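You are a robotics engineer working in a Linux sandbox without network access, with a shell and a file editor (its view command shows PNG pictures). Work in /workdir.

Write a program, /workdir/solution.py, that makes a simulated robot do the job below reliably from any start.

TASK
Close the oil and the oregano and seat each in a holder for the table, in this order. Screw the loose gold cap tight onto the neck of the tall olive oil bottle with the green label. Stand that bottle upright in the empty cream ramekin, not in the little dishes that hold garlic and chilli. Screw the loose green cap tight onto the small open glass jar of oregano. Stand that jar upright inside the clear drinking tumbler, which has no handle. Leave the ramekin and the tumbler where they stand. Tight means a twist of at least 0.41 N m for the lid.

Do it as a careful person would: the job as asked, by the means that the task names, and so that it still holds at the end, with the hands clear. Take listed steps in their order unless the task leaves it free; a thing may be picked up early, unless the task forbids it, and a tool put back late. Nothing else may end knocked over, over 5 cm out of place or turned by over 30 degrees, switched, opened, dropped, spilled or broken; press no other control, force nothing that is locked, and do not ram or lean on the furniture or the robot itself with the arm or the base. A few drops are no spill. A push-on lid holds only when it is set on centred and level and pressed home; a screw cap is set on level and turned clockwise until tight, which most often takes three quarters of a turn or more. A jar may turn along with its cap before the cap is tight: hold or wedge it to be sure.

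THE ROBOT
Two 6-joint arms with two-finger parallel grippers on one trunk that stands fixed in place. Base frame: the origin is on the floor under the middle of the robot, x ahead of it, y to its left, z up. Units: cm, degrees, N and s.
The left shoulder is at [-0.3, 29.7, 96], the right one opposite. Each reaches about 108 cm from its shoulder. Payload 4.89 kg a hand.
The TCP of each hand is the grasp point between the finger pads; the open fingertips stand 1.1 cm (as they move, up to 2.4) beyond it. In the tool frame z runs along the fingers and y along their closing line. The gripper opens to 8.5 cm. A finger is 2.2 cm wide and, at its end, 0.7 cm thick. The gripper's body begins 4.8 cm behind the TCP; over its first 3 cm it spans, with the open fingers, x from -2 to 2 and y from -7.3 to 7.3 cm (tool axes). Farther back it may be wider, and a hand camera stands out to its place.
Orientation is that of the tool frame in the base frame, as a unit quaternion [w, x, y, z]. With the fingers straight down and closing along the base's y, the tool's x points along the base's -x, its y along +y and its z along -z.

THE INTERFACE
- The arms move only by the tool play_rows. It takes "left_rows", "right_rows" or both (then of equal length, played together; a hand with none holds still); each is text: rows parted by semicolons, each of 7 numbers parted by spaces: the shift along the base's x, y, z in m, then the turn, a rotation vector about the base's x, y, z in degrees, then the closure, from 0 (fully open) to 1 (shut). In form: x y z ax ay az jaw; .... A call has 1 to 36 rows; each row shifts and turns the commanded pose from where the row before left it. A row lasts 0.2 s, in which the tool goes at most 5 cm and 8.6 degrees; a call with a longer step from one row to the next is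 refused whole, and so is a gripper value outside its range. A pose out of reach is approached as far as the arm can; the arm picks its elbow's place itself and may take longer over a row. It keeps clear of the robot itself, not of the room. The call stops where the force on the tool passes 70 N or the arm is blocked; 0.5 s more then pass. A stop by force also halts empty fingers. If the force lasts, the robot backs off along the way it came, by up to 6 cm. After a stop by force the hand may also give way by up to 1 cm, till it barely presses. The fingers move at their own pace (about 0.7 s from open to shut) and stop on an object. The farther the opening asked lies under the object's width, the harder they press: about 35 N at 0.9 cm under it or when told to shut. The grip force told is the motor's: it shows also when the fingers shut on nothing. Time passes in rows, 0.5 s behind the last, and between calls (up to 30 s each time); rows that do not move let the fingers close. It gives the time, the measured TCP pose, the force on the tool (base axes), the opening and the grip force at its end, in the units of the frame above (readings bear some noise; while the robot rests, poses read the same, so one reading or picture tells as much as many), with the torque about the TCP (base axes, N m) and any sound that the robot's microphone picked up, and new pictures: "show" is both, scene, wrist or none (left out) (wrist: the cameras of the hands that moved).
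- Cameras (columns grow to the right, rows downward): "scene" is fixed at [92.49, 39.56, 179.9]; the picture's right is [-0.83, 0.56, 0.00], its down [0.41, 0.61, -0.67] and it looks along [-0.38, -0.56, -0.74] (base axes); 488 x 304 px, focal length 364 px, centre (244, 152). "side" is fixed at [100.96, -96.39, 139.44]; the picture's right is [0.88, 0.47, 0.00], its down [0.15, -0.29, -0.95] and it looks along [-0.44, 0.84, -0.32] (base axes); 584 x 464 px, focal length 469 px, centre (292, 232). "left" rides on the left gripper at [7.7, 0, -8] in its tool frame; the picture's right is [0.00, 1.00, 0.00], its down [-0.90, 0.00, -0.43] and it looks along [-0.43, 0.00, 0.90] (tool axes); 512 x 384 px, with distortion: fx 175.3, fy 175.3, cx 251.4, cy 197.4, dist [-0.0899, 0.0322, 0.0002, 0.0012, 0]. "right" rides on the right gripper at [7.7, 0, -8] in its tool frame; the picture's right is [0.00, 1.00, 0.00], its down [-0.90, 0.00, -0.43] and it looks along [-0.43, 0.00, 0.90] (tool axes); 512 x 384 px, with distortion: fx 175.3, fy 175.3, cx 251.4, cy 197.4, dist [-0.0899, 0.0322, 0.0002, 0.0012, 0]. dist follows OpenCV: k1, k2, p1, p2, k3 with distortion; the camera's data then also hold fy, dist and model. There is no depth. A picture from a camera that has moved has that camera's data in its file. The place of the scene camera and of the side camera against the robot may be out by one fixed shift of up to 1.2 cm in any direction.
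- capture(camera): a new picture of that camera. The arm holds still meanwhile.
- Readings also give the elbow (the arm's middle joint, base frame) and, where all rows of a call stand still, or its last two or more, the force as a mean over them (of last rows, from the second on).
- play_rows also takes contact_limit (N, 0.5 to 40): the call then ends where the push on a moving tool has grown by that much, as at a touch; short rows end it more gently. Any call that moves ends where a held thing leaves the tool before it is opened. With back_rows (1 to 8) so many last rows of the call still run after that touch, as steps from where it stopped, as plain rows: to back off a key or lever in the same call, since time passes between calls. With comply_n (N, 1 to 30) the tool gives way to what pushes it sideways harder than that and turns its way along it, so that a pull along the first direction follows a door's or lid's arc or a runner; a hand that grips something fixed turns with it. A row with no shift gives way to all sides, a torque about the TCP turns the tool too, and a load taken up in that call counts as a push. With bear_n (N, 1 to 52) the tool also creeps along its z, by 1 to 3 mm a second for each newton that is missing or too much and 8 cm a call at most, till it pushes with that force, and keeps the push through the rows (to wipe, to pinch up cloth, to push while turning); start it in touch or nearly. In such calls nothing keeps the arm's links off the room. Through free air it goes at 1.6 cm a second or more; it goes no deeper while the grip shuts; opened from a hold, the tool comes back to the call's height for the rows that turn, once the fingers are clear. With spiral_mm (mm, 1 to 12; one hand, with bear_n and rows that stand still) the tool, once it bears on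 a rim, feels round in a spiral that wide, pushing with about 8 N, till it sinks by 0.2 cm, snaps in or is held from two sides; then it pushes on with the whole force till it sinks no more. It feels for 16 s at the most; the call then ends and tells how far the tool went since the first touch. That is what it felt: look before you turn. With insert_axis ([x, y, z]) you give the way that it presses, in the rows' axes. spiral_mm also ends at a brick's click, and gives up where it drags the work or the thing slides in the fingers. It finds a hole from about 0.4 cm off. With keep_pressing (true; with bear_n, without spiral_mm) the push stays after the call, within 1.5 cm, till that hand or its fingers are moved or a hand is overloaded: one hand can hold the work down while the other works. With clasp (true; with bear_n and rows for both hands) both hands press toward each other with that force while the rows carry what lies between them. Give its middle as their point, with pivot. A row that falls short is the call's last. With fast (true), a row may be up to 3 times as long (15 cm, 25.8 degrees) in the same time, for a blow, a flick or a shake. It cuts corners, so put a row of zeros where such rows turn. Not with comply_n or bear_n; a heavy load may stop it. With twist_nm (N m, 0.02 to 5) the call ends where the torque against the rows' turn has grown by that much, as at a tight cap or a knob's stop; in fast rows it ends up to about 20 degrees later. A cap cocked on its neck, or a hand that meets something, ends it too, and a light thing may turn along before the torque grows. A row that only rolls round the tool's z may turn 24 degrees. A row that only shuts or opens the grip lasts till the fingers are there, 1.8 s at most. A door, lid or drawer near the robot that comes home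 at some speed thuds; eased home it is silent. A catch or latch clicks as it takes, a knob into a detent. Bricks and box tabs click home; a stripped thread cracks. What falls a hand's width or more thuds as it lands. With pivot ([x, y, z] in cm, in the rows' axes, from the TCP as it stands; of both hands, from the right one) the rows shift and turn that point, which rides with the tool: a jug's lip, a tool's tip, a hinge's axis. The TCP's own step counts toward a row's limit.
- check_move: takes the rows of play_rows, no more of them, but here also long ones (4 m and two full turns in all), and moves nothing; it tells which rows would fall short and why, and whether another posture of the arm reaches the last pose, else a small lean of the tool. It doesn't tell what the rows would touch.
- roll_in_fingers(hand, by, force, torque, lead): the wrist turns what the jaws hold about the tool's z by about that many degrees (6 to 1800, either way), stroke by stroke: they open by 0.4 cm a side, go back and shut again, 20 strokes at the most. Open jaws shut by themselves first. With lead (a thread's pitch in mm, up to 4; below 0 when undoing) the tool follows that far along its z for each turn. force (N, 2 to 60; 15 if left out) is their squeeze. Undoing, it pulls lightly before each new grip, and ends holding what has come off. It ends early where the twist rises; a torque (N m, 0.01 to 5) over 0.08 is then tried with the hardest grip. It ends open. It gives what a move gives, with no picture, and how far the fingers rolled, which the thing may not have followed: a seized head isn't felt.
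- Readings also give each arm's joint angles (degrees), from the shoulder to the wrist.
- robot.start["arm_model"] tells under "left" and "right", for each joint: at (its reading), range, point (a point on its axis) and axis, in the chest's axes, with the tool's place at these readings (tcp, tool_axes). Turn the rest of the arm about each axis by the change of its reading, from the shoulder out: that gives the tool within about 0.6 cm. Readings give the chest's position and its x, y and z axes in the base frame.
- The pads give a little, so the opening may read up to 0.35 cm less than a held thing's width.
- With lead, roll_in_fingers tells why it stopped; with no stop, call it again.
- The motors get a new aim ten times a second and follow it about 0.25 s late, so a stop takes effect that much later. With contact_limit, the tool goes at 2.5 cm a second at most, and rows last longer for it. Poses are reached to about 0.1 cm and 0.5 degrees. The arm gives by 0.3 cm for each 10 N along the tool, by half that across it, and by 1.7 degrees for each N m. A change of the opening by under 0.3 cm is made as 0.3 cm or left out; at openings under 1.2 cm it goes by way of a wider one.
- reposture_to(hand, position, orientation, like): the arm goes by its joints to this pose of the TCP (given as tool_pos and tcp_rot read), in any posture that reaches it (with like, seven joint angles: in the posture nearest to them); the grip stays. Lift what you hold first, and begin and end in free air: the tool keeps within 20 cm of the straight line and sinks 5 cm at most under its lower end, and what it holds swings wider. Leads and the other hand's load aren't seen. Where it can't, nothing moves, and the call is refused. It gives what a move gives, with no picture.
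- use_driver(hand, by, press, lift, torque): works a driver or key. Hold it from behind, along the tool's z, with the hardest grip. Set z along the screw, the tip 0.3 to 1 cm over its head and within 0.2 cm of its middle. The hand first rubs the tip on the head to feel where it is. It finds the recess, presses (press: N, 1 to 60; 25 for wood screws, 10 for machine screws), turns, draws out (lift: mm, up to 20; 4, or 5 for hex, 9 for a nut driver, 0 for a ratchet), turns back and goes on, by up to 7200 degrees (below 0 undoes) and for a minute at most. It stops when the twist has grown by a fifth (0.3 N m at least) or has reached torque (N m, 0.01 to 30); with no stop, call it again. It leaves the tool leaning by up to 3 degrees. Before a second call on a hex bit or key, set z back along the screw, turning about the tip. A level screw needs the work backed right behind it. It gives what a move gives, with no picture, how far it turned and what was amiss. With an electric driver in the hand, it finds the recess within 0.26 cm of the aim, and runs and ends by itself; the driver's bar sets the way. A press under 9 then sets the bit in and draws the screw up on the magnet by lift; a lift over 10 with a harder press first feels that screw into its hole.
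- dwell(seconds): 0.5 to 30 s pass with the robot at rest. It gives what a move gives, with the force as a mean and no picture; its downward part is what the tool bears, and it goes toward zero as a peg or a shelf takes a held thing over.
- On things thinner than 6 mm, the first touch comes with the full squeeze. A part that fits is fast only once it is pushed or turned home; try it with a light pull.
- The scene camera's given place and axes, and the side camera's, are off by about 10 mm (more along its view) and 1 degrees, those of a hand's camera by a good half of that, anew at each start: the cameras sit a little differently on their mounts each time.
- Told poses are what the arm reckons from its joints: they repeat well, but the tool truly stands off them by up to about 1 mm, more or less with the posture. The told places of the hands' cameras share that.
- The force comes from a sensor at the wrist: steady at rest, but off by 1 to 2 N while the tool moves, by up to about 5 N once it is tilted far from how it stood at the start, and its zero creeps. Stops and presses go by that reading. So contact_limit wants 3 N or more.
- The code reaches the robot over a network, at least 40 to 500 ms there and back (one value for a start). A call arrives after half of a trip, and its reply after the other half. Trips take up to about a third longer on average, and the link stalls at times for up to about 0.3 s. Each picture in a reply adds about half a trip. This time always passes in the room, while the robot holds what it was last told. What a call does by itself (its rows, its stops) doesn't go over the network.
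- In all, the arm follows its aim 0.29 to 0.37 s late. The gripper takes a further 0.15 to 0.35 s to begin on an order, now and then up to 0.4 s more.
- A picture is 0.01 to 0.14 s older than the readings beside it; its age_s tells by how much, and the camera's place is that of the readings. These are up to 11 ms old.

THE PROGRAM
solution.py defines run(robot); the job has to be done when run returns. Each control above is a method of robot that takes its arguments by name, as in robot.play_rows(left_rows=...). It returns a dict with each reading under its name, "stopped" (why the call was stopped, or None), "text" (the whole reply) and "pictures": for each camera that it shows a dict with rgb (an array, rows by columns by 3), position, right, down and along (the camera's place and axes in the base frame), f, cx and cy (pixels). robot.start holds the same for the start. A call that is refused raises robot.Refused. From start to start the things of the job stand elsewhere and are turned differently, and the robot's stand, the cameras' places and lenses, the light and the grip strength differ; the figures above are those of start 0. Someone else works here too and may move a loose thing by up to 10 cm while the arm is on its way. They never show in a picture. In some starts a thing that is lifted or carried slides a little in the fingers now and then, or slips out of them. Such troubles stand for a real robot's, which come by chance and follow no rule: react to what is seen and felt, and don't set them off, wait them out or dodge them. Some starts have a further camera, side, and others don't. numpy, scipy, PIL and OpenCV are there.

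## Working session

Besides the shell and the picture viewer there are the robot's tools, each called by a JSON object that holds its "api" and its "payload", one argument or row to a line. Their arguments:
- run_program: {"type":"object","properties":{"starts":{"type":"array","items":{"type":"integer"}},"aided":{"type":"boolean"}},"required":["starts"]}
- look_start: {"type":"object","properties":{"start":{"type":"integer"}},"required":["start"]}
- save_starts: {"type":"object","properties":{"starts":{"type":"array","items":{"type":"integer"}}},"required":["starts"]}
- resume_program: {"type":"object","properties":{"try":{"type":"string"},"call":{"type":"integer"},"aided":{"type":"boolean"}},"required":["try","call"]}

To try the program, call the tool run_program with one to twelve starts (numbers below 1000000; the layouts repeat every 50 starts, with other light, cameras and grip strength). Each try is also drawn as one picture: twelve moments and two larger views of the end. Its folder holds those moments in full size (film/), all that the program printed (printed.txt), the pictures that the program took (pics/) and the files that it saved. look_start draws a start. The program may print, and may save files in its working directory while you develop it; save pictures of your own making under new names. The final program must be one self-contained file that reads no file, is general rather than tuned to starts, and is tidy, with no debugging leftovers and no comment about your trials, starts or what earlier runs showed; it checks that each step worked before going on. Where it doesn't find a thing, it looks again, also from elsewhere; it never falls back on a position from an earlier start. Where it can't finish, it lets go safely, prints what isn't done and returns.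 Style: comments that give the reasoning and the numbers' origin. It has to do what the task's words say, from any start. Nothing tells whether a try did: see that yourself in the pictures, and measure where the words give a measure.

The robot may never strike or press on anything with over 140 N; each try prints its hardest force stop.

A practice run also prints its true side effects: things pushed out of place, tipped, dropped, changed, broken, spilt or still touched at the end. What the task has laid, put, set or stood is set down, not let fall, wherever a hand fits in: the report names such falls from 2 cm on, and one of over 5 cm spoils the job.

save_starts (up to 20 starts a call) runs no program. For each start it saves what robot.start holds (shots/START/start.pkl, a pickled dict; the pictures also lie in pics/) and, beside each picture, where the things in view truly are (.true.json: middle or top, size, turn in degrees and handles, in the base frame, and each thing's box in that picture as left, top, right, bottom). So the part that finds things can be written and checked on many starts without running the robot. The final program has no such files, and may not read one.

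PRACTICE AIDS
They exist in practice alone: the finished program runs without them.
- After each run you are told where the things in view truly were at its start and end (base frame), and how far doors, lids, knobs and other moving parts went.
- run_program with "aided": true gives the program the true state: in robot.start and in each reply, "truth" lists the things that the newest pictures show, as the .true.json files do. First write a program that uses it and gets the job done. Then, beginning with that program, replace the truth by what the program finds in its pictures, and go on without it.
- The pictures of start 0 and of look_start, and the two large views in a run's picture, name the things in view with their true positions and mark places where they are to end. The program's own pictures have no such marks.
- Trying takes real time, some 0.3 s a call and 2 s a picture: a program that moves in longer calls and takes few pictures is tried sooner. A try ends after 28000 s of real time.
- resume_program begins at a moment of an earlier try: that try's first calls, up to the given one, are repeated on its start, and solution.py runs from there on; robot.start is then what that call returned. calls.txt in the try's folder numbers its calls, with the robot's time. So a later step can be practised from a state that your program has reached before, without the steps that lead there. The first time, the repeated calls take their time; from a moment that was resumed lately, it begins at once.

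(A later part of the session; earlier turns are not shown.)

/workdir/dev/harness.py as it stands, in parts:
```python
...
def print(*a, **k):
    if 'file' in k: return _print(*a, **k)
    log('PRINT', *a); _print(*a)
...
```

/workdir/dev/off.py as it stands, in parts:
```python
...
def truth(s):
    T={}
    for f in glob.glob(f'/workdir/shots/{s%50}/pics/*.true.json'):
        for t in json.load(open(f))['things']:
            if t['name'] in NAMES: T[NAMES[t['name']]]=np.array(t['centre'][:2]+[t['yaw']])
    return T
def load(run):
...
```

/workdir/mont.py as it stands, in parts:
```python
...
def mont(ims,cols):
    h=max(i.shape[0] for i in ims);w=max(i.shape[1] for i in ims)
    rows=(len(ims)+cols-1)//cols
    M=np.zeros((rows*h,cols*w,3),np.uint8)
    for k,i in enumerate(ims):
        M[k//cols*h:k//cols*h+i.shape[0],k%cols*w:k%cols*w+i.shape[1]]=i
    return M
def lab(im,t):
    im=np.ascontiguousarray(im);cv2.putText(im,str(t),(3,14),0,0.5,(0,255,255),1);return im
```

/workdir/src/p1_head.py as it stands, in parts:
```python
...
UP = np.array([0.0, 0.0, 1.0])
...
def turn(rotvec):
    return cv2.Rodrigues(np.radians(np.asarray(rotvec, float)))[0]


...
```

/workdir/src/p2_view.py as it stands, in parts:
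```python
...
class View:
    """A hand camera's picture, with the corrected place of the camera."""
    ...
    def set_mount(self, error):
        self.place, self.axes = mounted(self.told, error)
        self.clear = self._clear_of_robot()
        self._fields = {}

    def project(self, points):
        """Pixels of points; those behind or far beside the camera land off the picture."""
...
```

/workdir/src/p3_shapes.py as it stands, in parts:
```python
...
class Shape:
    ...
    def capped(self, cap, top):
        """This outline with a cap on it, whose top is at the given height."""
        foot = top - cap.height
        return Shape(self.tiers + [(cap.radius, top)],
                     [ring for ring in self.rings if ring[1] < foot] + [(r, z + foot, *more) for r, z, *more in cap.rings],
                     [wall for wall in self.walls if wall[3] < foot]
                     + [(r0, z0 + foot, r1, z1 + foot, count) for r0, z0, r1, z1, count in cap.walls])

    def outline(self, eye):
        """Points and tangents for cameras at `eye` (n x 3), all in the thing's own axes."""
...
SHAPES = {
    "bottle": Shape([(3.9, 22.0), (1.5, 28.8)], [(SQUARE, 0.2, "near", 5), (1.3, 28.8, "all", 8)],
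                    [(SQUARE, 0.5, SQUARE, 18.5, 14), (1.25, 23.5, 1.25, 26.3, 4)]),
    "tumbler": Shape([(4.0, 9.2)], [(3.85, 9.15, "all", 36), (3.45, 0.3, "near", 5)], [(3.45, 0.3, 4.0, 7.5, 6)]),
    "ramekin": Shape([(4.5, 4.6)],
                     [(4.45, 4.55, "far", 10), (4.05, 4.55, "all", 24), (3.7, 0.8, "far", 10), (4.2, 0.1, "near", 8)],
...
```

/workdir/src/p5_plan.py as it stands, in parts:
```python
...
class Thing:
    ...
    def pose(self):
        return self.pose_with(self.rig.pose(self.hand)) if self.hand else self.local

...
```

```bash
cd /workdir; ls runs; cat runs/010_start1/log.txt | cut -c1-220
```

```text
003_start0
004_start0
005_start0
006_start0
007_start0
008_start1
008_start10
008_start11
008_start12
008_start2
008_start3
008_start4
008_start5
008_start6
008_start7
008_start8
008_start9
009_start0
009_start14
009_start17
009_start21
009_start22
009_start24
009_start26
009_start30
009_start32
009_start35
009_start37
009_start39
010_start0
010_start1
010_start5
 > survey (call 0)
  25.5     candidates bottle [0, 1, 2, 3, 4, 5, 6, 7, 8, 9, 10, 11] 0.71 0.71 [72.8 -0.8] | 0.50 0.50 [ 58.5 -56.6] err [0.03 0.15 0.  ] tilt 0.0/0 yaw -0
  25.5     candidates tumbler [0, 1, 2, 3, 4, 5, 6, 7, 8, 9, 10, 11] 0.66 0.66 [ 72.1 -34.3] | 0.42 0.42 [68.8 23.2] err [0.28 0.17 0.  ] tilt 0.0/0
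  25.5     candidates ramekin [0, 1, 2, 3, 4, 5, 6, 7, 8, 9, 10, 11] 0.75 0.75 [69.9 23.1] | 0.26 0.66 [ 90.1 -39.9] err [-0.02  0.02  0.  ] tilt 0.0/0
  25.5     candidates green cap [0, 1, 2, 3, 4, 5, 6, 7, 8, 9, 10, 11] 0.78 0.78 [ 65. -10.] | 0.27 0.67 [62.9  5.1] err [0.   0.03 0.  ] tilt 0.0/0 (old)
  25.5     candidates gold cap [0, 1, 2, 3, 4, 5, 6, 7, 8, 9, 10, 11] 0.74 0.74 [63.   5.2] | 0.26 0.26 [90.6  5.1] err [-0.02  0.2   0.  ] tilt 0.0/0 (old)
  25.5     candidates jar [0, 1, 2, 3, 4, 5, 6, 7, 8, 9, 10, 11] 0.55 0.55 [ 65.2 -21.8] | 0.27 0.27 [ 58.4 -55.3] err [0.1 0.2 0. ] tilt 0.0/0
  25.5 > take bottle left [ 73.6 -16.   91.4] (call 20)
  46.0     candidates bottle [12, 13] 0.73 0.73 [72.8 -0.9] | 0.41 0.41 [73.6 -2.7] err [-0.02 -0.    0.  ] tilt 0.0/0 yaw -5
  49.8     confirm bottle [12, 13, 14] score 0.75 True [72.83 -0.93 91.4 ] err [ 0.03 -0.03  0.  ] tilt 0.0/0 yaw -1  
  60.1     grip bottle [15] score 0.49  [73.12 -1.24 91.4 ] err [ 0.32 -0.34  0.  ] tilt 0.0/0 yaw -3 gap 6.19 
  60.1 > set_down bottle [ 73.6 -16.   91.4] (call 32)
  64.6     in_hand bottle [16] score 0.70  [ 74.25 -16.34  92.41] err [ 0.23 -0.09 -0.82] tilt 3.7/0 yaw -3 gap 6.19 
  70.3   call 38 play_rows STOP stopped in row 9 (left hand): the force on the tool changed by as much as was asked; the commanded pose now li
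  70.3     lower bottle [16] score 0.70 -0.6991550955106192 [ 73.53 -16.03  90.7 ] err [ 0.15 -0.02 -0.8 ] tilt 0.1/4 yaw -3 gap 6.19 F [0.9, -2.1, -2.7] T [0.12, 0.02, 0.14]
  70.3 > release bottle left (call 38)
  79.0 > take gold cap right [ 73.53 -16.03 120.2 ] (call 41)
  87.9     candidates gold cap [17, 18] 0.83 0.83 [63.   5.1] | -0.04 0.25 [49.3 -5.5] err [0.   0.15 0.  ] tilt 0.0/0
  90.6     confirm gold cap [17, 18, 19] score 0.85 True [63.    5.15 91.4 ] err [0.   0.15 0.  ] tilt 0.0/0  
 101.4     grip gold cap [20] score 0.73  [62.97  5.15 91.4 ] err [0.07 0.05 0.  ] tilt 0.0/0 gap 3.20 
 108.5 > take bottle left (call 56)
 116.7     candidates bottle [21, 22] 0.67 0.67 [ 72.5 -15.5] | 0.38 0.38 [63.3 -5. ] err [ 0.03 -0.06  0.  ] tilt 0.0/0 yaw 2
 119.0     confirm bottle [21, 22, 23] score 0.66 True [ 72.58 -15.46  91.4 ] err [ 0.08 -0.06  0.  ] tilt 0.0/0 yaw 2  
 130.0     grip bottle [24] score 0.41  [ 72.86 -15.62  91.4 ] err [ 0.36 -0.22  0.  ] tilt 0.0/0 yaw 2 gap 6.16 
 130.0 > seat gold cap bottle (call 69)
 138.6     in_hand gold cap [28] score 0.87  [ 72.36 -15.36 121.92] err [0.01 0.11 0.01] tilt 4.9/0 gap 3.20 
 144.1   call 79 play_rows STOP stopped in row 8 (right hand): the force on the tool changed by as much as was asked; the commanded pose now l
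 144.1     lower gold cap [28] score 0.87 1.4392122551687834 [ 72.4  -15.29 120.34] err [0.   0.01 0.04] tilt 0.3/5 gap 3.20 F [1.1, 0.4, 0.9] T [-0.06, 0.12, 0.06]
 152.1   call 80 play_rows STOP stopped in row 3 (right hand): it sank and bears again, or is held from two sides; the commanded pose is now t
 152.1   call 80 play_rows ['the right tool went since the first touch: [0.14, -0.14, -1.43]']
 153.8 > tighten gold cap bottle (call 81)
 188.3   call 85 roll_in_fingers STOP the twist at the wrist rose to the torque asked for
 188.3   call 85 roll_in_fingers ['fingers rolled: 246.0', 'strokes: 4']
 190.2 > stand_bottle bottle ramekin (call 87)
 207.1     in_hand bottle [30, 31, 32] score 0.81  [69.79 23.15 98.41] err [-0.17  0.15  0.71] tilt 0.3/0 yaw 1 gap 6.12 
 207.1     candidates ramekin [30, 31] 0.46 0.52 [69.9 23.4] | 0.20 0.21 [76.8 16.1] err [0.03 0.32 0.  ] tilt 0.0/0
 213.3   call 98 play_rows STOP stopped in row 9 (left hand): the force on the tool changed by as much as was asked; the commanded pose now li
 213.3     lower bottle [30, 31] score 0.24 4.111071042928799 [70.   23.4  96.31] err [-0.16  0.2   0.71] tilt 0.3/0 yaw 1 gap 6.12 F [1.3, -1.6, -3.0] T [0.14, 0.16, 0.14]
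 220.3     in_hand bottle [33, 34, 35] score 0.78  [69.77 23.52 97.63] err [-0.2   0.12  0.63] tilt 1.0/1 yaw 1 gap 6.12 
 220.3     candidates ramekin [33, 34] 0.36 0.48 [69.9 23.3] | 0.23 0.23 [70.9 11.1] err [0.03 0.17 0.  ] tilt 0.0/0
 220.3 PRINT Trouble in standing the bottle in the ramekin: the ramekin is not where it was seen.
 220.3 > let_go (call 104)
 225.3 > set_down bottle [69.1 11.  91.4] (call 105)
 228.4     in_hand bottle [36] score 0.36  [69.74 10.82 92.33] err [ 0.3   0.04 -0.27] tilt 0.5/1 yaw 1 gap 6.12 
 233.5   call 110 play_rows STOP stopped in row 7 (left hand): the force on the tool changed by as much as was asked; the commanded pose now li
 233.5     lower bottle [36] score 0.36 -0.2307179739940608 [69.02 11.   91.17] err [ 0.39  0.07 -0.23] tilt 0.3/0 yaw 2 gap 6.12 F [0.6, -1.7, -2.7] T [0.1, 0.08, 0.19]
 233.5 > release bottle left (call 110)
 241.1 > survey (call 113)
 271.0     candidates bottle [37, 38, 39, 40, 41, 42, 43, 44, 45, 46, 47, 48] 0.73 0.73 [68.6 11.1] | 0.41 0.41 [ 63.4 -56.8] err [0.03 0.12 0.  ] tilt 0.0/0 yaw -2
 271.0     candidates tumbler [37, 38, 39, 40, 41, 42, 43, 44, 45, 46, 47, 48] 0.68 0.68 [ 72.  -34.4] | 0.39 0.39 [68.6 23.2] err [0.18 0.05 0.  ] tilt 0.0/0
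 271.0     candidates ramekin [37, 38, 39, 40, 41, 42, 43, 44, 45, 46, 47, 48] 0.72 0.72 [69.8 23.2] | 0.32 0.33 [89.7 43. ] err [-0.1  0.1  0. ] tilt 0.0/0
 271.0     candidates green cap [37, 38, 39, 40, 41, 42, 43, 44, 45, 46, 47, 48] 0.78 0.78 [ 65.1 -10. ] | 0.12 0.33 [86.1 21.5] err [0.08 0.05 0.  ] tilt 0.0/0 (old)
 271.0     candidates jar [37, 38, 39, 40, 41, 42, 43, 44, 45, 46, 47, 48] 0.58 0.58 [ 65.3 -21.8] | 0.28 0.28 [ 57.1 -54.7] err [0.2  0.18 0.  ] tilt 0.0/0
 271.0 > stand_bottle bottle ramekin (call 134)
 271.0 > take bottle left [69.8 23.2 92.2] (call 134)
 290.3     candidates bottle [49, 50] 0.59 0.59 [68.7 11.1] | 0.38 0.38 [66.3 10.6] err [0.05 0.1  0.  ] tilt 0.0/0 yaw -7
 293.6     confirm bottle [49, 50, 51] score 0.60 True [68.73 10.95 91.4 ] err [ 0.13 -0.05  0.  ] tilt 0.0/0 yaw -2  
 306.1     grip bottle [52] score 0.29  [68.81 10.89 91.4 ] err [ 0.21 -0.01  0.  ] tilt 0.0/0 yaw -6 gap 6.41 
 318.2     in_hand bottle [53, 54, 55] score 0.79  [69.32 23.24 98.26] err [-0.15  0.02  0.56] tilt 0.1/0 yaw -6 gap 6.41 
 318.2     candidates ramekin [53, 54] 0.40 0.51 [69.8 23.3] | 0.20 0.20 [76.7 16. ] err [-0.1   0.17  0.  ] tilt 0.0/0
 318.2 PRINT Trouble in standing the bottle in the ramekin: the ramekin is not where it was seen.
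 318.2 > let_go (call 155)
 323.1 > set_down bottle [60.1 15.5 91.4] (call 156)
 326.1     in_hand bottle [56] score 0.50  [61.12 15.24 92.18] err [ 0.24 -0.1  -0.43] tilt 2.4/0 yaw -6 gap 6.41 
 329.7   call 160 play_rows STOP stopped in row 6 (left hand): the force on the tool changed by as much as was asked; the commanded pose now li
 329.7     lower bottle [56] score 0.50 -0.3825544190368646 [60.2  15.51 91.02] err [ 0.27 -0.09 -0.48] tilt 0.1/2 yaw -6 gap 6.41 F [1.1, -2.0, -3.6] T [0.09, 0.06, 0.18]
 329.7 > release bottle left (call 160)
 336.8 > survey (call 163)
 366.8     candidates bottle [57, 58, 59, 60, 61, 62, 63, 64, 65, 66, 67, 68] 0.61 0.61 [59.4 16. ] | 0.39 0.39 [ 57.9 -55.9] err [0.05 0.35 0.  ] tilt 0.0/0 yaw 7
 366.8     candidates tumbler [57, 58, 59, 60, 61, 62, 63, 64, 65, 66, 67, 68] 0.68 0.68 [ 72.1 -34.4] | 0.35 0.35 [68.2 23.8] err [0.25 0.08 0.  ] tilt 0.0/0
 366.8     candidates ramekin [57, 58, 59, 60, 61, 62, 63, 64, 65, 66, 67, 68] 0.65 0.65 [69.9 23.4] | 0.33 0.33 [92.7 35.8] err [0.   0.25 0.  ] tilt 0.0/0
 366.8     candidates green cap [57, 58, 59, 60, 61, 62, 63, 64, 65, 66, 67, 68] 0.49 0.74 [65.1 -9.9] | 0.13 0.35 [86.3 21.6] err [0.08 0.1  0.  ] tilt 0.0/0 (old)
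 366.8     candidates jar [57, 58, 59, 60, 61, 62, 63, 64, 65, 66, 67, 68] 0.58 0.58 [ 65.4 -21.8] | 0.31 0.31 [64.8 18.6] err [0.28 0.2  0.  ] tilt 0.0/0
 383.9     candidates green cap [69, 70] 0.88 0.88 [65.  -9.8] | -0.10 0.28 [ 68.7 -21.9] err [0.03 0.18 0.  ] tilt 0.0/0
 387.3 > stand_bottle bottle ramekin (call 189)
 387.3 > take bottle left [69.9  23.35 92.2 ] (call 189)
 394.4     candidates bottle [71, 72] 0.60 0.60 [59.4 15.8] | 0.39 0.39 [46.5 24.4] err [0.13 0.05 0.  ] tilt 0.0/0 yaw 4
 397.6     confirm bottle [71, 72, 73] score 0.61 True [59.48 15.78 91.4 ] err [0.18 0.08 0.  ] tilt 0.0/0 yaw 0  
 408.9     grip bottle [74] score 0.35  [59.95 15.72 91.4 ] err [ 0.55 -0.08  0.  ] tilt 0.0/0 yaw 3 gap 6.16 
 420.8     in_hand bottle [75, 76, 77] score 0.80  [69.13 23.42 98.18] err [-0.3   0.03  0.48] tilt 0.5/0 yaw 3 gap 6.16 
 420.8     candidates ramekin [75, 76] 0.49 0.52 [69.9 23.3] | 0.03 0.21 [77.2 11.2] err [0.   0.25 0.  ] tilt 0.0/0
 425.6   call 211 play_rows STOP stopped in row 9 (left hand): the force on the tool changed by as much as was asked; the commanded pose now li
 425.6     lower bottle [75, 76] score 0.23 3.9776421829355826 [69.88 23.31 96.18] err [-0.31  0.06  0.58] tilt 0.2/1 yaw 3 gap 6.16 F [0.7, -2.0, -2.4] T [0.11, 0.29, 0.19]
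 432.8     in_hand bottle [78, 79, 80] score 0.76  [70.13 23.41 97.93] err [-0.29 -0.03  0.73] tilt 0.9/1 yaw 2 gap 6.16 
 432.8     candidates ramekin [78, 79] 0.44 0.53 [69.9 23.3] | 0.23 0.23 [71.  11.1] err [0.   0.25 0.  ] tilt 0.0/0
 439.6   call 219 play_rows STOP stopped in row 19 (left hand): the force on the tool changed by as much as was asked; the commanded pose now l
 439.6     lower bottle [78, 79] score 0.23 0.8693054967339009 [69.97 23.3  93.07] err [-0.24  0.02  0.77] tilt 0.1/2 yaw 3 gap 6.16 F [1.1, -1.9, -2.9] T [0.07, 0.18, 0.18]
 443.6 > release bottle left (call 220)
 450.9 > take green cap right [ 65.38 -21.8  101.4 ] (call 224)
 459.2     candidates green cap [82, 83] 0.86 0.86 [65.  -9.9] | -0.10 0.22 [57.  -3.9] err [0.   0.13 0.  ] tilt 0.0/0
 461.9     confirm green cap [82, 83, 84] score 0.88 True [64.98 -9.87 91.4 ] err [-0.02  0.13  0.  ] tilt 0.0/0  
 471.5     grip green cap [85] score 0.90  [64.91 -9.87 91.4 ] err [-0.09  0.03  0.  ] tilt 0.0/0 gap 3.92 
 478.0 > take jar left (call 238)
 486.4     candidates jar [86, 87] 0.54 0.54 [ 65.1 -21.9] | 0.27 0.27 [ 52.3 -11.7] err [0.   0.05 0.  ] tilt 0.0/0
 489.0     confirm jar [86, 87, 88] score 0.52 True [ 65.05 -21.95  91.4 ] err [-0.05  0.05  0.  ] tilt 0.0/0  
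 498.5     grip jar [89] score 0.63  [ 65.09 -22.02  91.4 ] err [-0.01 -0.02  0.  ] tilt 0.0/0 gap 4.25 
 498.5 > seat green cap jar (call 250)
 509.9     in_hand green cap [93] score 0.53  [ 65.15 -21.8  103.18] err [-0.03  0.18 -0.13] tilt 7.2/0 gap 3.92 
 516.5   call 260 play_rows STOP stopped in row 12 (right hand): the force on the tool changed by as much as was asked; the commanded pose now 
 516.5     lower green cap [93] score 0.53 0.027201280497777702 [ 65.17 -21.91 100.33] err [-0.03  0.19 -0.07] tilt 0.1/7 gap 3.92 F [0.0, 0.0, 0.6] T [-0.07, 0.09, 0.04]
 518.5 > tighten green cap jar (call 261)
 543.9   call 266 roll_in_fingers STOP the twist at the wrist rose to the torque asked for
 543.9   call 266 roll_in_fingers ['fingers rolled: 239.0', 'strokes: 3']
 545.7 > stand_jar jar tumbler (call 268)
 545.7 > release jar left (call 268)
 561.6     candidates tumbler [95, 96] 0.86 0.86 [ 71.7 -34.3] | 0.24 0.24 [ 80.2 -34.5] err [-0.07  0.23  0.  ] tilt 0.0/0
 561.6 > take jar right [ 71.73 -34.27  92.7 ] (call 275)
 570.0     candidates jar [97, 98] 0.79 0.79 [ 65.  -21.9] | 0.26 0.26 [ 56.6 -33.9] err [-0.09  0.12  0.  ] tilt 0.0/0
 572.7     confirm jar [97, 98, 99] score 0.79 True [ 65.03 -21.88  91.4 ] err [-0.07  0.12  0.  ] tilt 0.0/0  
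 582.4     grip jar [100] score 0.79  [ 65.04 -21.89  91.4 ] err [-0.06  0.01  0.  ] tilt 0.0/0 gap 3.89 
 588.0     in_hand jar [101] score 0.76  [ 73.69 -33.56 103.03] err [0.68 0.29 0.44] tilt 16.0/0 gap 3.89 
 588.0     candidates tumbler [101] 0.80 0.80 [ 81.3 -31.2] | 0.69 0.69 [ 71.7 -34.6] err [9.48 3.33 0.  ] tilt 0.0/0
 592.4     in_hand jar [102] score 0.85  [ 81.5  -30.19 102.95] err [0.25 1.07 0.79] tilt 8.6/16 gap 3.89 
 592.4     candidates tumbler [102] 0.91 0.91 [ 72.  -34.5] | 0.81 0.81 [ 82.2 -26.6] err [0.15 0.03 0.  ] tilt 0.0/0
 594.9     in_hand jar [103] score 0.82  [ 71.95 -34.61 101.83] err [0.24 1.11 0.13] tilt 0.2/24 gap 3.89 
 594.9     candidates tumbler [103] 0.64 0.64 [ 72.5 -31.4] | 0.46 0.46 [ 83.7 -30.9] err [0.7  3.05 0.  ] tilt 0.0/0
 597.0     in_hand jar [104] score 0.83  [ 72.48 -31.67 102.79] err [0.29 1.06 0.49] tilt 1.4/24 gap 3.89 
 597.0     candidates tumbler [104] 0.73 0.73 [ 73.1 -28.3] | 0.68 0.68 [ 86.1 -27.9] err [1.3 6.2 0. ] tilt 0.0/0
 597.0 PRINT Trouble in standing the jar in the tumbler: the jar does not go into the tumbler.
 597.0 PRINT Not done: standing the jar in the tumbler
 597.0 cpu 59 calls 296 pics 105
 597.0 truth bottle [69.8, 23.3, 106.6] 0 [92.2, 121.0]
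 597.0 truth ramekin [69.8, 23.2, 93.7] 0 [91.4, 96.0]
 597.0 truth jar [72.2, -32.6, 107.3] 24 [101.5, 113.1]
 597.0 truth tumbler [71.8, -34.5, 96.0] 0 [91.4, 100.6]
 597.0 truth gold cap [69.8, 23.3, 120.3] 0 [119.3, 121.3]
 597.0 truth green cap [72.6, -30.8, 111.4] 24 [109.6, 113.1]
```

```bash
cd /workdir; cat runs/010_start5/log.txt | cut -c1-220; cat dev/off.py mont.py; ls runs/010_start5
```

```text
 > survey (call 0)
  24.0     candidates bottle [0, 1, 2, 3, 4, 5, 6, 7, 8, 9, 10, 11] 0.76 0.76 [75.7 -7.4] | 0.46 0.46 [77.  -6.4] err [0.1  0.03 0.  ] tilt 0.0/0 yaw -1
  24.0     candidates tumbler [0, 1, 2, 3, 4, 5, 6, 7, 8, 9, 10, 11] 0.68 0.68 [ 77.1 -33.4] | 0.34 0.34 [71.6 24.3] err [ 0.1  -0.05  0.  ] tilt 0.0/0
  24.0     candidates ramekin [0, 1, 2, 3, 4, 5, 6, 7, 8, 9, 10, 11] 0.73 0.73 [72.9 24.4] | 0.24 0.64 [ 90. -35.] err [0.03 0.   0.  ] tilt 0.0/0
  24.0     candidates green cap [0, 1, 2, 3, 4, 5, 6, 7, 8, 9, 10, 11] 0.81 0.81 [65. -5.] | 0.24 0.64 [63. 10.] err [0.03 0.   0.  ] tilt 0.0/0 (old)
  24.0     candidates gold cap [0, 1, 2, 3, 4, 5, 6, 7, 8, 9, 10, 11] 0.72 0.72 [63. 10.] | 0.24 0.24 [85.5 60.8] err [0.   0.05 0.  ] tilt 0.0/0 (old)
  24.0     candidates jar [0, 1, 2, 3, 4, 5, 6, 7, 8, 9, 10, 11] 0.52 0.52 [ 74.2 -23.8] | 0.30 0.30 [ 62.3 -54.6] err [ 0.13 -0.07  0.  ] tilt 0.0/0
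  24.0 > take bottle left [ 72.3 -13.   91.4] (call 20)
  43.6     candidates bottle [12, 13] 0.69 0.69 [75.7 -7.3] | 0.41 0.41 [76.9 -9.6] err [0.05 0.05 0.  ] tilt 0.0/0 yaw 2
  46.7     confirm bottle [12, 13, 14] score 0.67 True [75.63 -7.35 91.4 ] err [0.03 0.05 0.  ] tilt 0.0/0 yaw 0  
  58.2     grip bottle [15] score 0.41  [75.71 -7.4  91.4 ] err [0.11 0.   0.  ] tilt 0.0/0 yaw 2 gap 6.17 
  58.2 > set_down bottle [ 72.3 -13.   91.4] (call 34)
  61.8     in_hand bottle [16] score 0.64  [ 71.38 -12.42  91.73] err [ 0.66 -0.3  -1.57] tilt 6.9/0 yaw 2 gap 6.17 
  67.0 PRINT Trouble in screwing the gold cap onto the bottle: the bottle met no support.
  67.0 > let_go (call 40)
  67.0 > release bottle left (call 40)
  75.8 > survey (call 43)
 104.2     candidates bottle [17, 18, 19, 20, 21, 22, 23, 24, 25, 26, 27, 28] 0.79 0.79 [ 73.  -13.4] | 0.44 0.44 [ 74.6 -12.4] err [0.13 0.05 0.  ] tilt 0.0/0 yaw -1
 104.2     candidates tumbler [17, 18, 19, 20, 21, 22, 23, 24, 25, 26, 27, 28] 0.65 0.65 [ 77.2 -33.4] | 0.38 0.38 [70.7 23.8] err [0.15 0.   0.  ] tilt 0.0/0
 104.2     candidates ramekin [17, 18, 19, 20, 21, 22, 23, 24, 25, 26, 27, 28] 0.75 0.75 [72.9 24.4] | 0.23 0.63 [ 89.9 -34.9] err [-0.02 -0.02  0.  ] tilt 0.0/0
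 104.2     candidates green cap [17, 18, 19, 20, 21, 22, 23, 24, 25, 26, 27, 28] 0.81 0.81 [65.1 -5. ] | 0.23 0.63 [63.   9.9] err [0.05 0.03 0.  ] tilt 0.0/0 (old)
 104.2     candidates gold cap [17, 18, 19, 20, 21, 22, 23, 24, 25, 26, 27, 28] 0.71 0.71 [63.1 10. ] | 0.34 0.34 [95.2 22.6] err [0.05 0.03 0.  ] tilt 0.0/0 (old)
 104.2     candidates jar [17, 18, 19, 20, 21, 22, 23, 24, 25, 26, 27, 28] 0.52 0.52 [ 74.3 -23.8] | 0.32 0.32 [ 62.2 -55. ] err [ 0.2 -0.1  0. ] tilt 0.0/0
 104.2 > take gold cap right [ 73.03 -13.35 120.2 ] (call 64)
 123.7     candidates gold cap [29, 30] 0.82 0.82 [63.1 10. ] | 0.25 0.41 [50.8 -0.6] err [0.08 0.   0.  ] tilt 0.0/0
 126.2     confirm gold cap [29, 30, 31] score 0.85 True [63.08 10.   91.4 ] err [0.08 0.   0.  ] tilt 0.0/0  
 136.6     grip gold cap [32] score 0.78  [63.14 10.04 91.4 ] err [0.14 0.04 0.  ] tilt 0.0/1 gap 3.24 
 143.6 > take bottle left (call 79)
 150.3   call 83 play_rows STOP stopped in row 4 (right hand): the held thing left the tool; the commanded pose is now the measured one
 150.3   call 83 play_rows ['heard: thud']
 150.3 PRINT Trouble in screwing the gold cap onto the bottle: the left hand was stopped: stopped in row 4 (right hand): the held thing left the tool; the commanded pose is now the measured one.
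 150.3 > let_go (call 83)
 158.7 > survey (call 86)
 187.0     candidates bottle [34, 35, 36, 37, 38, 39, 40, 41, 42, 43, 44, 45] 0.78 0.78 [ 73.  -13.3] | 0.40 0.40 [ 75.  -12.8] err [0.08 0.12 0.  ] tilt 0.0/0 yaw -0
 187.0     candidates tumbler [34, 35, 36, 37, 38, 39, 40, 41, 42, 43, 44, 45] 0.64 0.64 [ 77.2 -33.5] | 0.40 0.40 [70.8 24.4] err [ 0.18 -0.08  0.  ] tilt 0.0/0
 187.0     candidates ramekin [34, 35, 36, 37, 38, 39, 40, 41, 42, 43, 44, 45] 0.74 0.74 [72.9 24.4] | 0.24 0.33 [93.  40.5] err [-0.05  0.03  0.  ] tilt 0.0/0
 187.0     candidates green cap [34, 35, 36, 37, 38, 39, 40, 41, 42, 43, 44, 45] 0.79 0.79 [65. -5.] | 0.18 0.36 [86.1 26.2] err [0. 0. 0.] tilt 0.0/0 (old)
 187.0     candidates gold cap [34, 35, 36, 37, 38, 39, 40, 41, 42, 43, 44, 45] 0.67 0.67 [ 63.4 -21.4] | 0.29 0.29 [90.5  8.3] err [0.18 0.05 0.  ] tilt 0.0/0
 187.0     candidates jar [34, 35, 36, 37, 38, 39, 40, 41, 42, 43, 44, 45] 0.53 0.53 [ 74.3 -23.8] | 0.27 0.27 [ 73.5 -19.4] err [ 0.23 -0.07  0.  ] tilt 0.0/0
 187.0 > take gold cap right [ 72.98 -13.28 120.2 ] (call 107)
 205.6     candidates gold cap [46, 47] 0.80 0.85 [ 63.3 -21.5] | 0.03 0.33 [ 76.5 -17.1] err [ 0.08 -0.02  0.  ] tilt 0.0/0
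 208.2     confirm gold cap [46, 47, 48] score 0.84 True [ 63.33 -21.5   91.4 ] err [0.13 0.   0.  ] tilt 0.0/0  
 218.4     grip gold cap [49] score 0.80  [ 63.36 -21.51  91.4 ] err [ 0.16 -0.01  0.  ] tilt 0.0/1 gap 3.24 
 222.9 > take bottle left (call 122)
 230.6     candidates bottle [50, 51] 0.69 0.69 [ 72.9 -13.4] | 0.35 0.35 [ 74. -16.] err [0.03 0.   0.  ] tilt 0.0/0 yaw 4
 232.9     confirm bottle [50, 51, 52] score 0.66 True [ 72.95 -13.37  91.4 ] err [0.05 0.03 0.  ] tilt 0.0/0 yaw 3  
 242.5     grip bottle [53] score 0.42  [ 72.98 -13.32  91.4 ] err [0.08 0.08 0.  ] tilt 0.0/0 yaw 4 gap 6.29 
 242.5 > seat gold cap bottle (call 134)
 250.4     in_hand gold cap [57] score 0.82  [ 73.12 -13.33 121.64] err [ 0.07  0.08 -0.27] tilt 5.7/1 gap 3.24 
 254.3   call 143 play_rows STOP stopped in row 8 (right hand): the force on the tool changed by as much as was asked; the commanded pose now l
 254.3     lower gold cap [57] score 0.82 1.1402679483443876 [ 73.03 -13.35 120.05] err [ 0.13  0.05 -0.25] tilt 0.2/6 gap 3.24 F [0.2, -0.2, 1.6] T [0.02, 0.01, 0.01]
 259.5   call 144 play_rows STOP stopped in row 3 (right hand): it sank and bears again, or is held from two sides; the commanded pose is now t
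 259.5   call 144 play_rows ['the right tool went since the first touch: [0.06, 0.06, -1.37]']
 261.1 > tighten gold cap bottle (call 145)
 293.4   call 149 roll_in_fingers STOP the twist at the wrist rose to the torque asked for
 293.4   call 149 roll_in_fingers ['fingers rolled: 249.0', 'strokes: 4']
 295.2 > stand_bottle bottle ramekin (call 151)
 311.1     in_hand bottle [59, 60, 61] score 0.42  [73.77 24.43 98.83] err [-0.56  0.12  4.44] tilt 6.5/4 yaw 0 gap 6.17 
 311.1     candidates ramekin [59, 60] 0.25 0.25 [84.3 20.2] | 0.25 0.25 [81.6 11.8] err [ 11.25 -11.63   0.  ] tilt 0.0/0
 311.1 PRINT Trouble in standing the bottle in the ramekin: the ramekin is not where it was seen.
 311.1 PRINT Not done: standing the bottle in the ramekin; screwing the green cap onto the jar; standing the jar in the tumbler
 311.1 cpu 43 calls 159 pics 62
 311.1 truth bottle [72.7, 24.4, 108.7] 4 [94.1, 123.3]
 311.1 truth ramekin [73.0, 31.8, 93.7] 0 [91.4, 96.0]
 311.1 truth jar [74.1, -23.7, 96.4] 0 [91.4, 101.4]
 311.1 truth tumbler [77.0, -33.4, 96.0] 0 [91.4, 100.6]
 311.1 truth gold cap [71.8, 24.6, 122.5] 4 [121.3, 123.6]
 311.1 truth green cap [65.0, -5.0, 92.3] 0 [91.4, 93.2]
import sys,pickle,glob,json,time,os
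sys.path.insert(0,'/workdir')
from mont import *
for f in sorted(glob.glob('/workdir/src/p*.py')): exec(compile(open(f).read(),f,'exec'))
np.set_printoptions(precision=2,suppress=True,linewidth=170)
RUNS=sorted(glob.glob('/workdir/runs/00[89]_start*'),key=lambda r:int(r.split('start')[1]))
NAMES={'olive oil bottle':'bottle','ramekin':'ramekin','spice jar':'jar','tumbler':'tumbler'}
def truth(s):
    T={}
    for f in glob.glob(f'/workdir/shots/{s%50}/pics/*.true.json'):
        for t in json.load(open(f))['things']:
            if t['name'] in NAMES: T[NAMES[t['name']]]=np.array(t['centre'][:2]+[t['yaw']])
    return T
def load(run):
    S=[s for s in pickle.load(open(run+'/shots.pkl','rb')) if s['cam'] in (LEFT,RIGHT)]
    V=[View(s,s['cam'],(s['p'],s['R']),s['gap'],np.zeros((0,4))) for s in S]
    if os.path.exists(run+'/mount.pkl'):
        err=pickle.load(open(run+'/mount.pkl','rb'))
        for v in V: v.set_mount(err[v.hand])
    for v,s in zip(V,S): v.truth=s['truth']
    return V
import cv2,numpy as np,sys
def mont(ims,cols):
    h=max(i.shape[0] for i in ims);w=max(i.shape[1] for i in ims)
    rows=(len(ims)+cols-1)//cols
    M=np.zeros((rows*h,cols*w,3),np.uint8)
    for k,i in enumerate(ims):
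        M[k//cols*h:k//cols*h+i.shape[0],k%cols*w:k%cols*w+i.shape[1]]=i
    return M
def lab(im,t):
    im=np.ascontiguousarray(im);cv2.putText(im,str(t),(3,14),0,0.5,(0,255,255),1);return im
calls.txt
film
film.png
log.txt
pics
printed.txt
shots.pkl
solution.py
```

```bash
cd /workdir; cat >> dev/off.py <<'EOF'
def shots(run):
    S=pickle.load(open(f'/workdir/runs/{run}/shots.pkl','rb')); V=[]
    for s in S:
        v=View(dict(s['pic'],rgb=cv2.imdecode(s['png'],1)),s['hand'],s['pose'],s['gap'],s['other']); v.set_mount(s.get('mount',np.zeros(6))); v.truth=s['truth']; v.call=s['call']; V.append(v)
    return V
def bgr(v): return np.ascontiguousarray(v.rgb[...,::-1])
EOF
cat > dev/a1.py <<'EOF'
from off import *
A=shots('010_start5'); B=shots('010_start1')
ims=[lab(bgr(A[i]),f'5:{i}') for i in (53,61,49,57,59,60)]+[lab(bgr(B[i]),f'1:{i}') for i in (100,101,93)]
cv2.imwrite('/workdir/v/a.png',mont(ims,3))
print(A[61].truth['bottle'])
EOF
cd dev; python a1.py
```

```text
{'name': 'olive oil bottle', 'centre': [72.7, 24.4, 108.7], 'size': [6.2, 6.2, 28.8], 'yaw': 85.0, 'tilt': 4, 'foot_top_z': [94.1, 123.3], 'when': 159}
```

View /workdir/v/a.png

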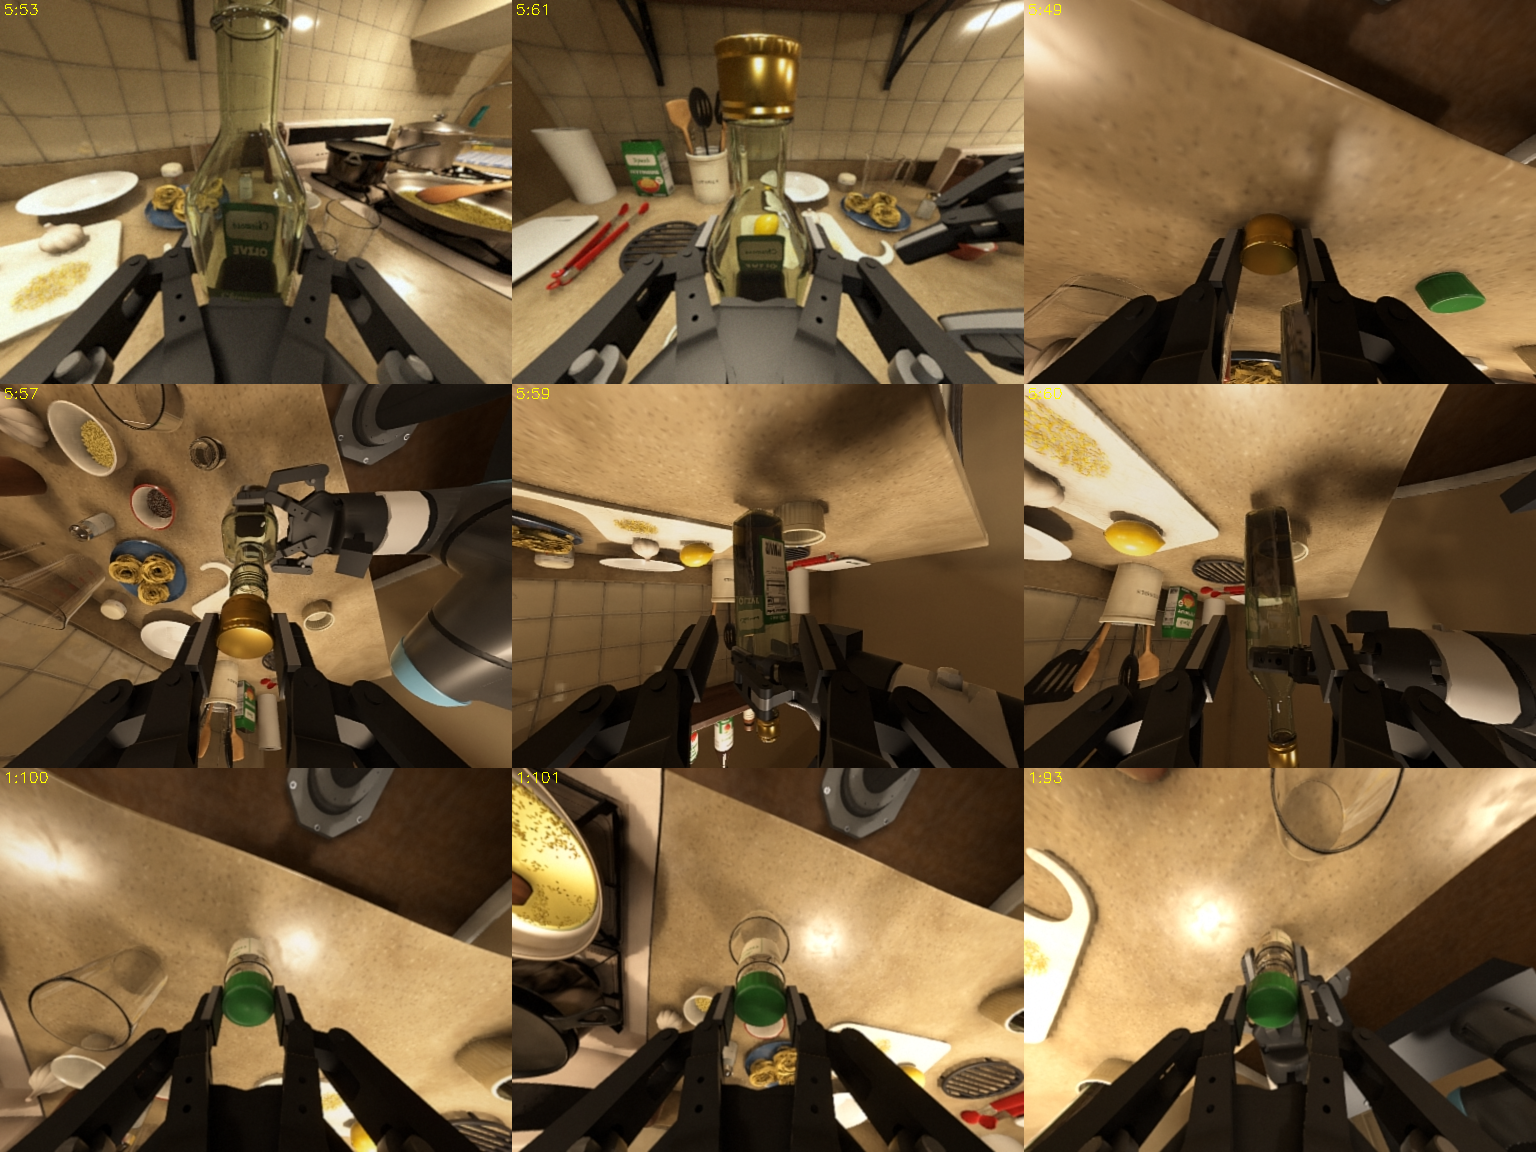

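```bash
cd /workdir; cat >> dev/off.py <<'EOF'
def overlay(v,shape,pose,zoom=4,size=100,centre=None,gain=1.0):
    pts,_=shape.outline(((v.place-pose[0])@pose[1])[None]); px=v.project(pts[0]@pose[1].T+pose[0])
    c=(px.min(0)+px.max(0))/2 if centre is None else np.array(centre,float)
    M=np.array([[zoom,0,(size/2-c[0])*zoom],[0,zoom,(size/2-c[1])*zoom]])
    im=cv2.warpAffine((255*(bgr(v)/255.)**gain).astype(np.uint8),M,(int(size*zoom),int(size*zoom)),flags=cv2.INTER_CUBIC)
    for p in px@M[:,:2].T+M[:,2]: cv2.circle(im,tuple(np.round(p*16).astype(int)),24,(255,0,255),-1,16,4)
    return im
def tpose(v,name,h=None):
    t=v.truth[name]; return np.array(t['centre'][:2]+[t['foot_top_z'][0]]), turn(UP*t['yaw'])
EOF
cat > dev/a2.py <<'EOF'
from off import *
A=shots('010_start5'); B=shots('010_start1')
ims=[]
for v,n in ((A[49],'gold cap'),(B[28],'gold cap'),(B[85],'green cap'),(B[93],'green cap')):
    ims.append(overlay(v,SHAPES[n],tpose(v,n),5,80,gain=0.7))
cv2.imwrite('/workdir/v/a.png',mont(ims,4))
cb=SHAPES['bottle'].capped(SHAPES['gold cap'],29.2)
ims=[overlay(B[i],cb,tpose(B[i],'bottle'),2.5,240,gain=0.6) for i in (30,31,32,49,50,52)]
cv2.imwrite('/workdir/v/b.png',mont(ims,3))
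EOF
cd dev; python a2.py
```

```text
(no output)
```

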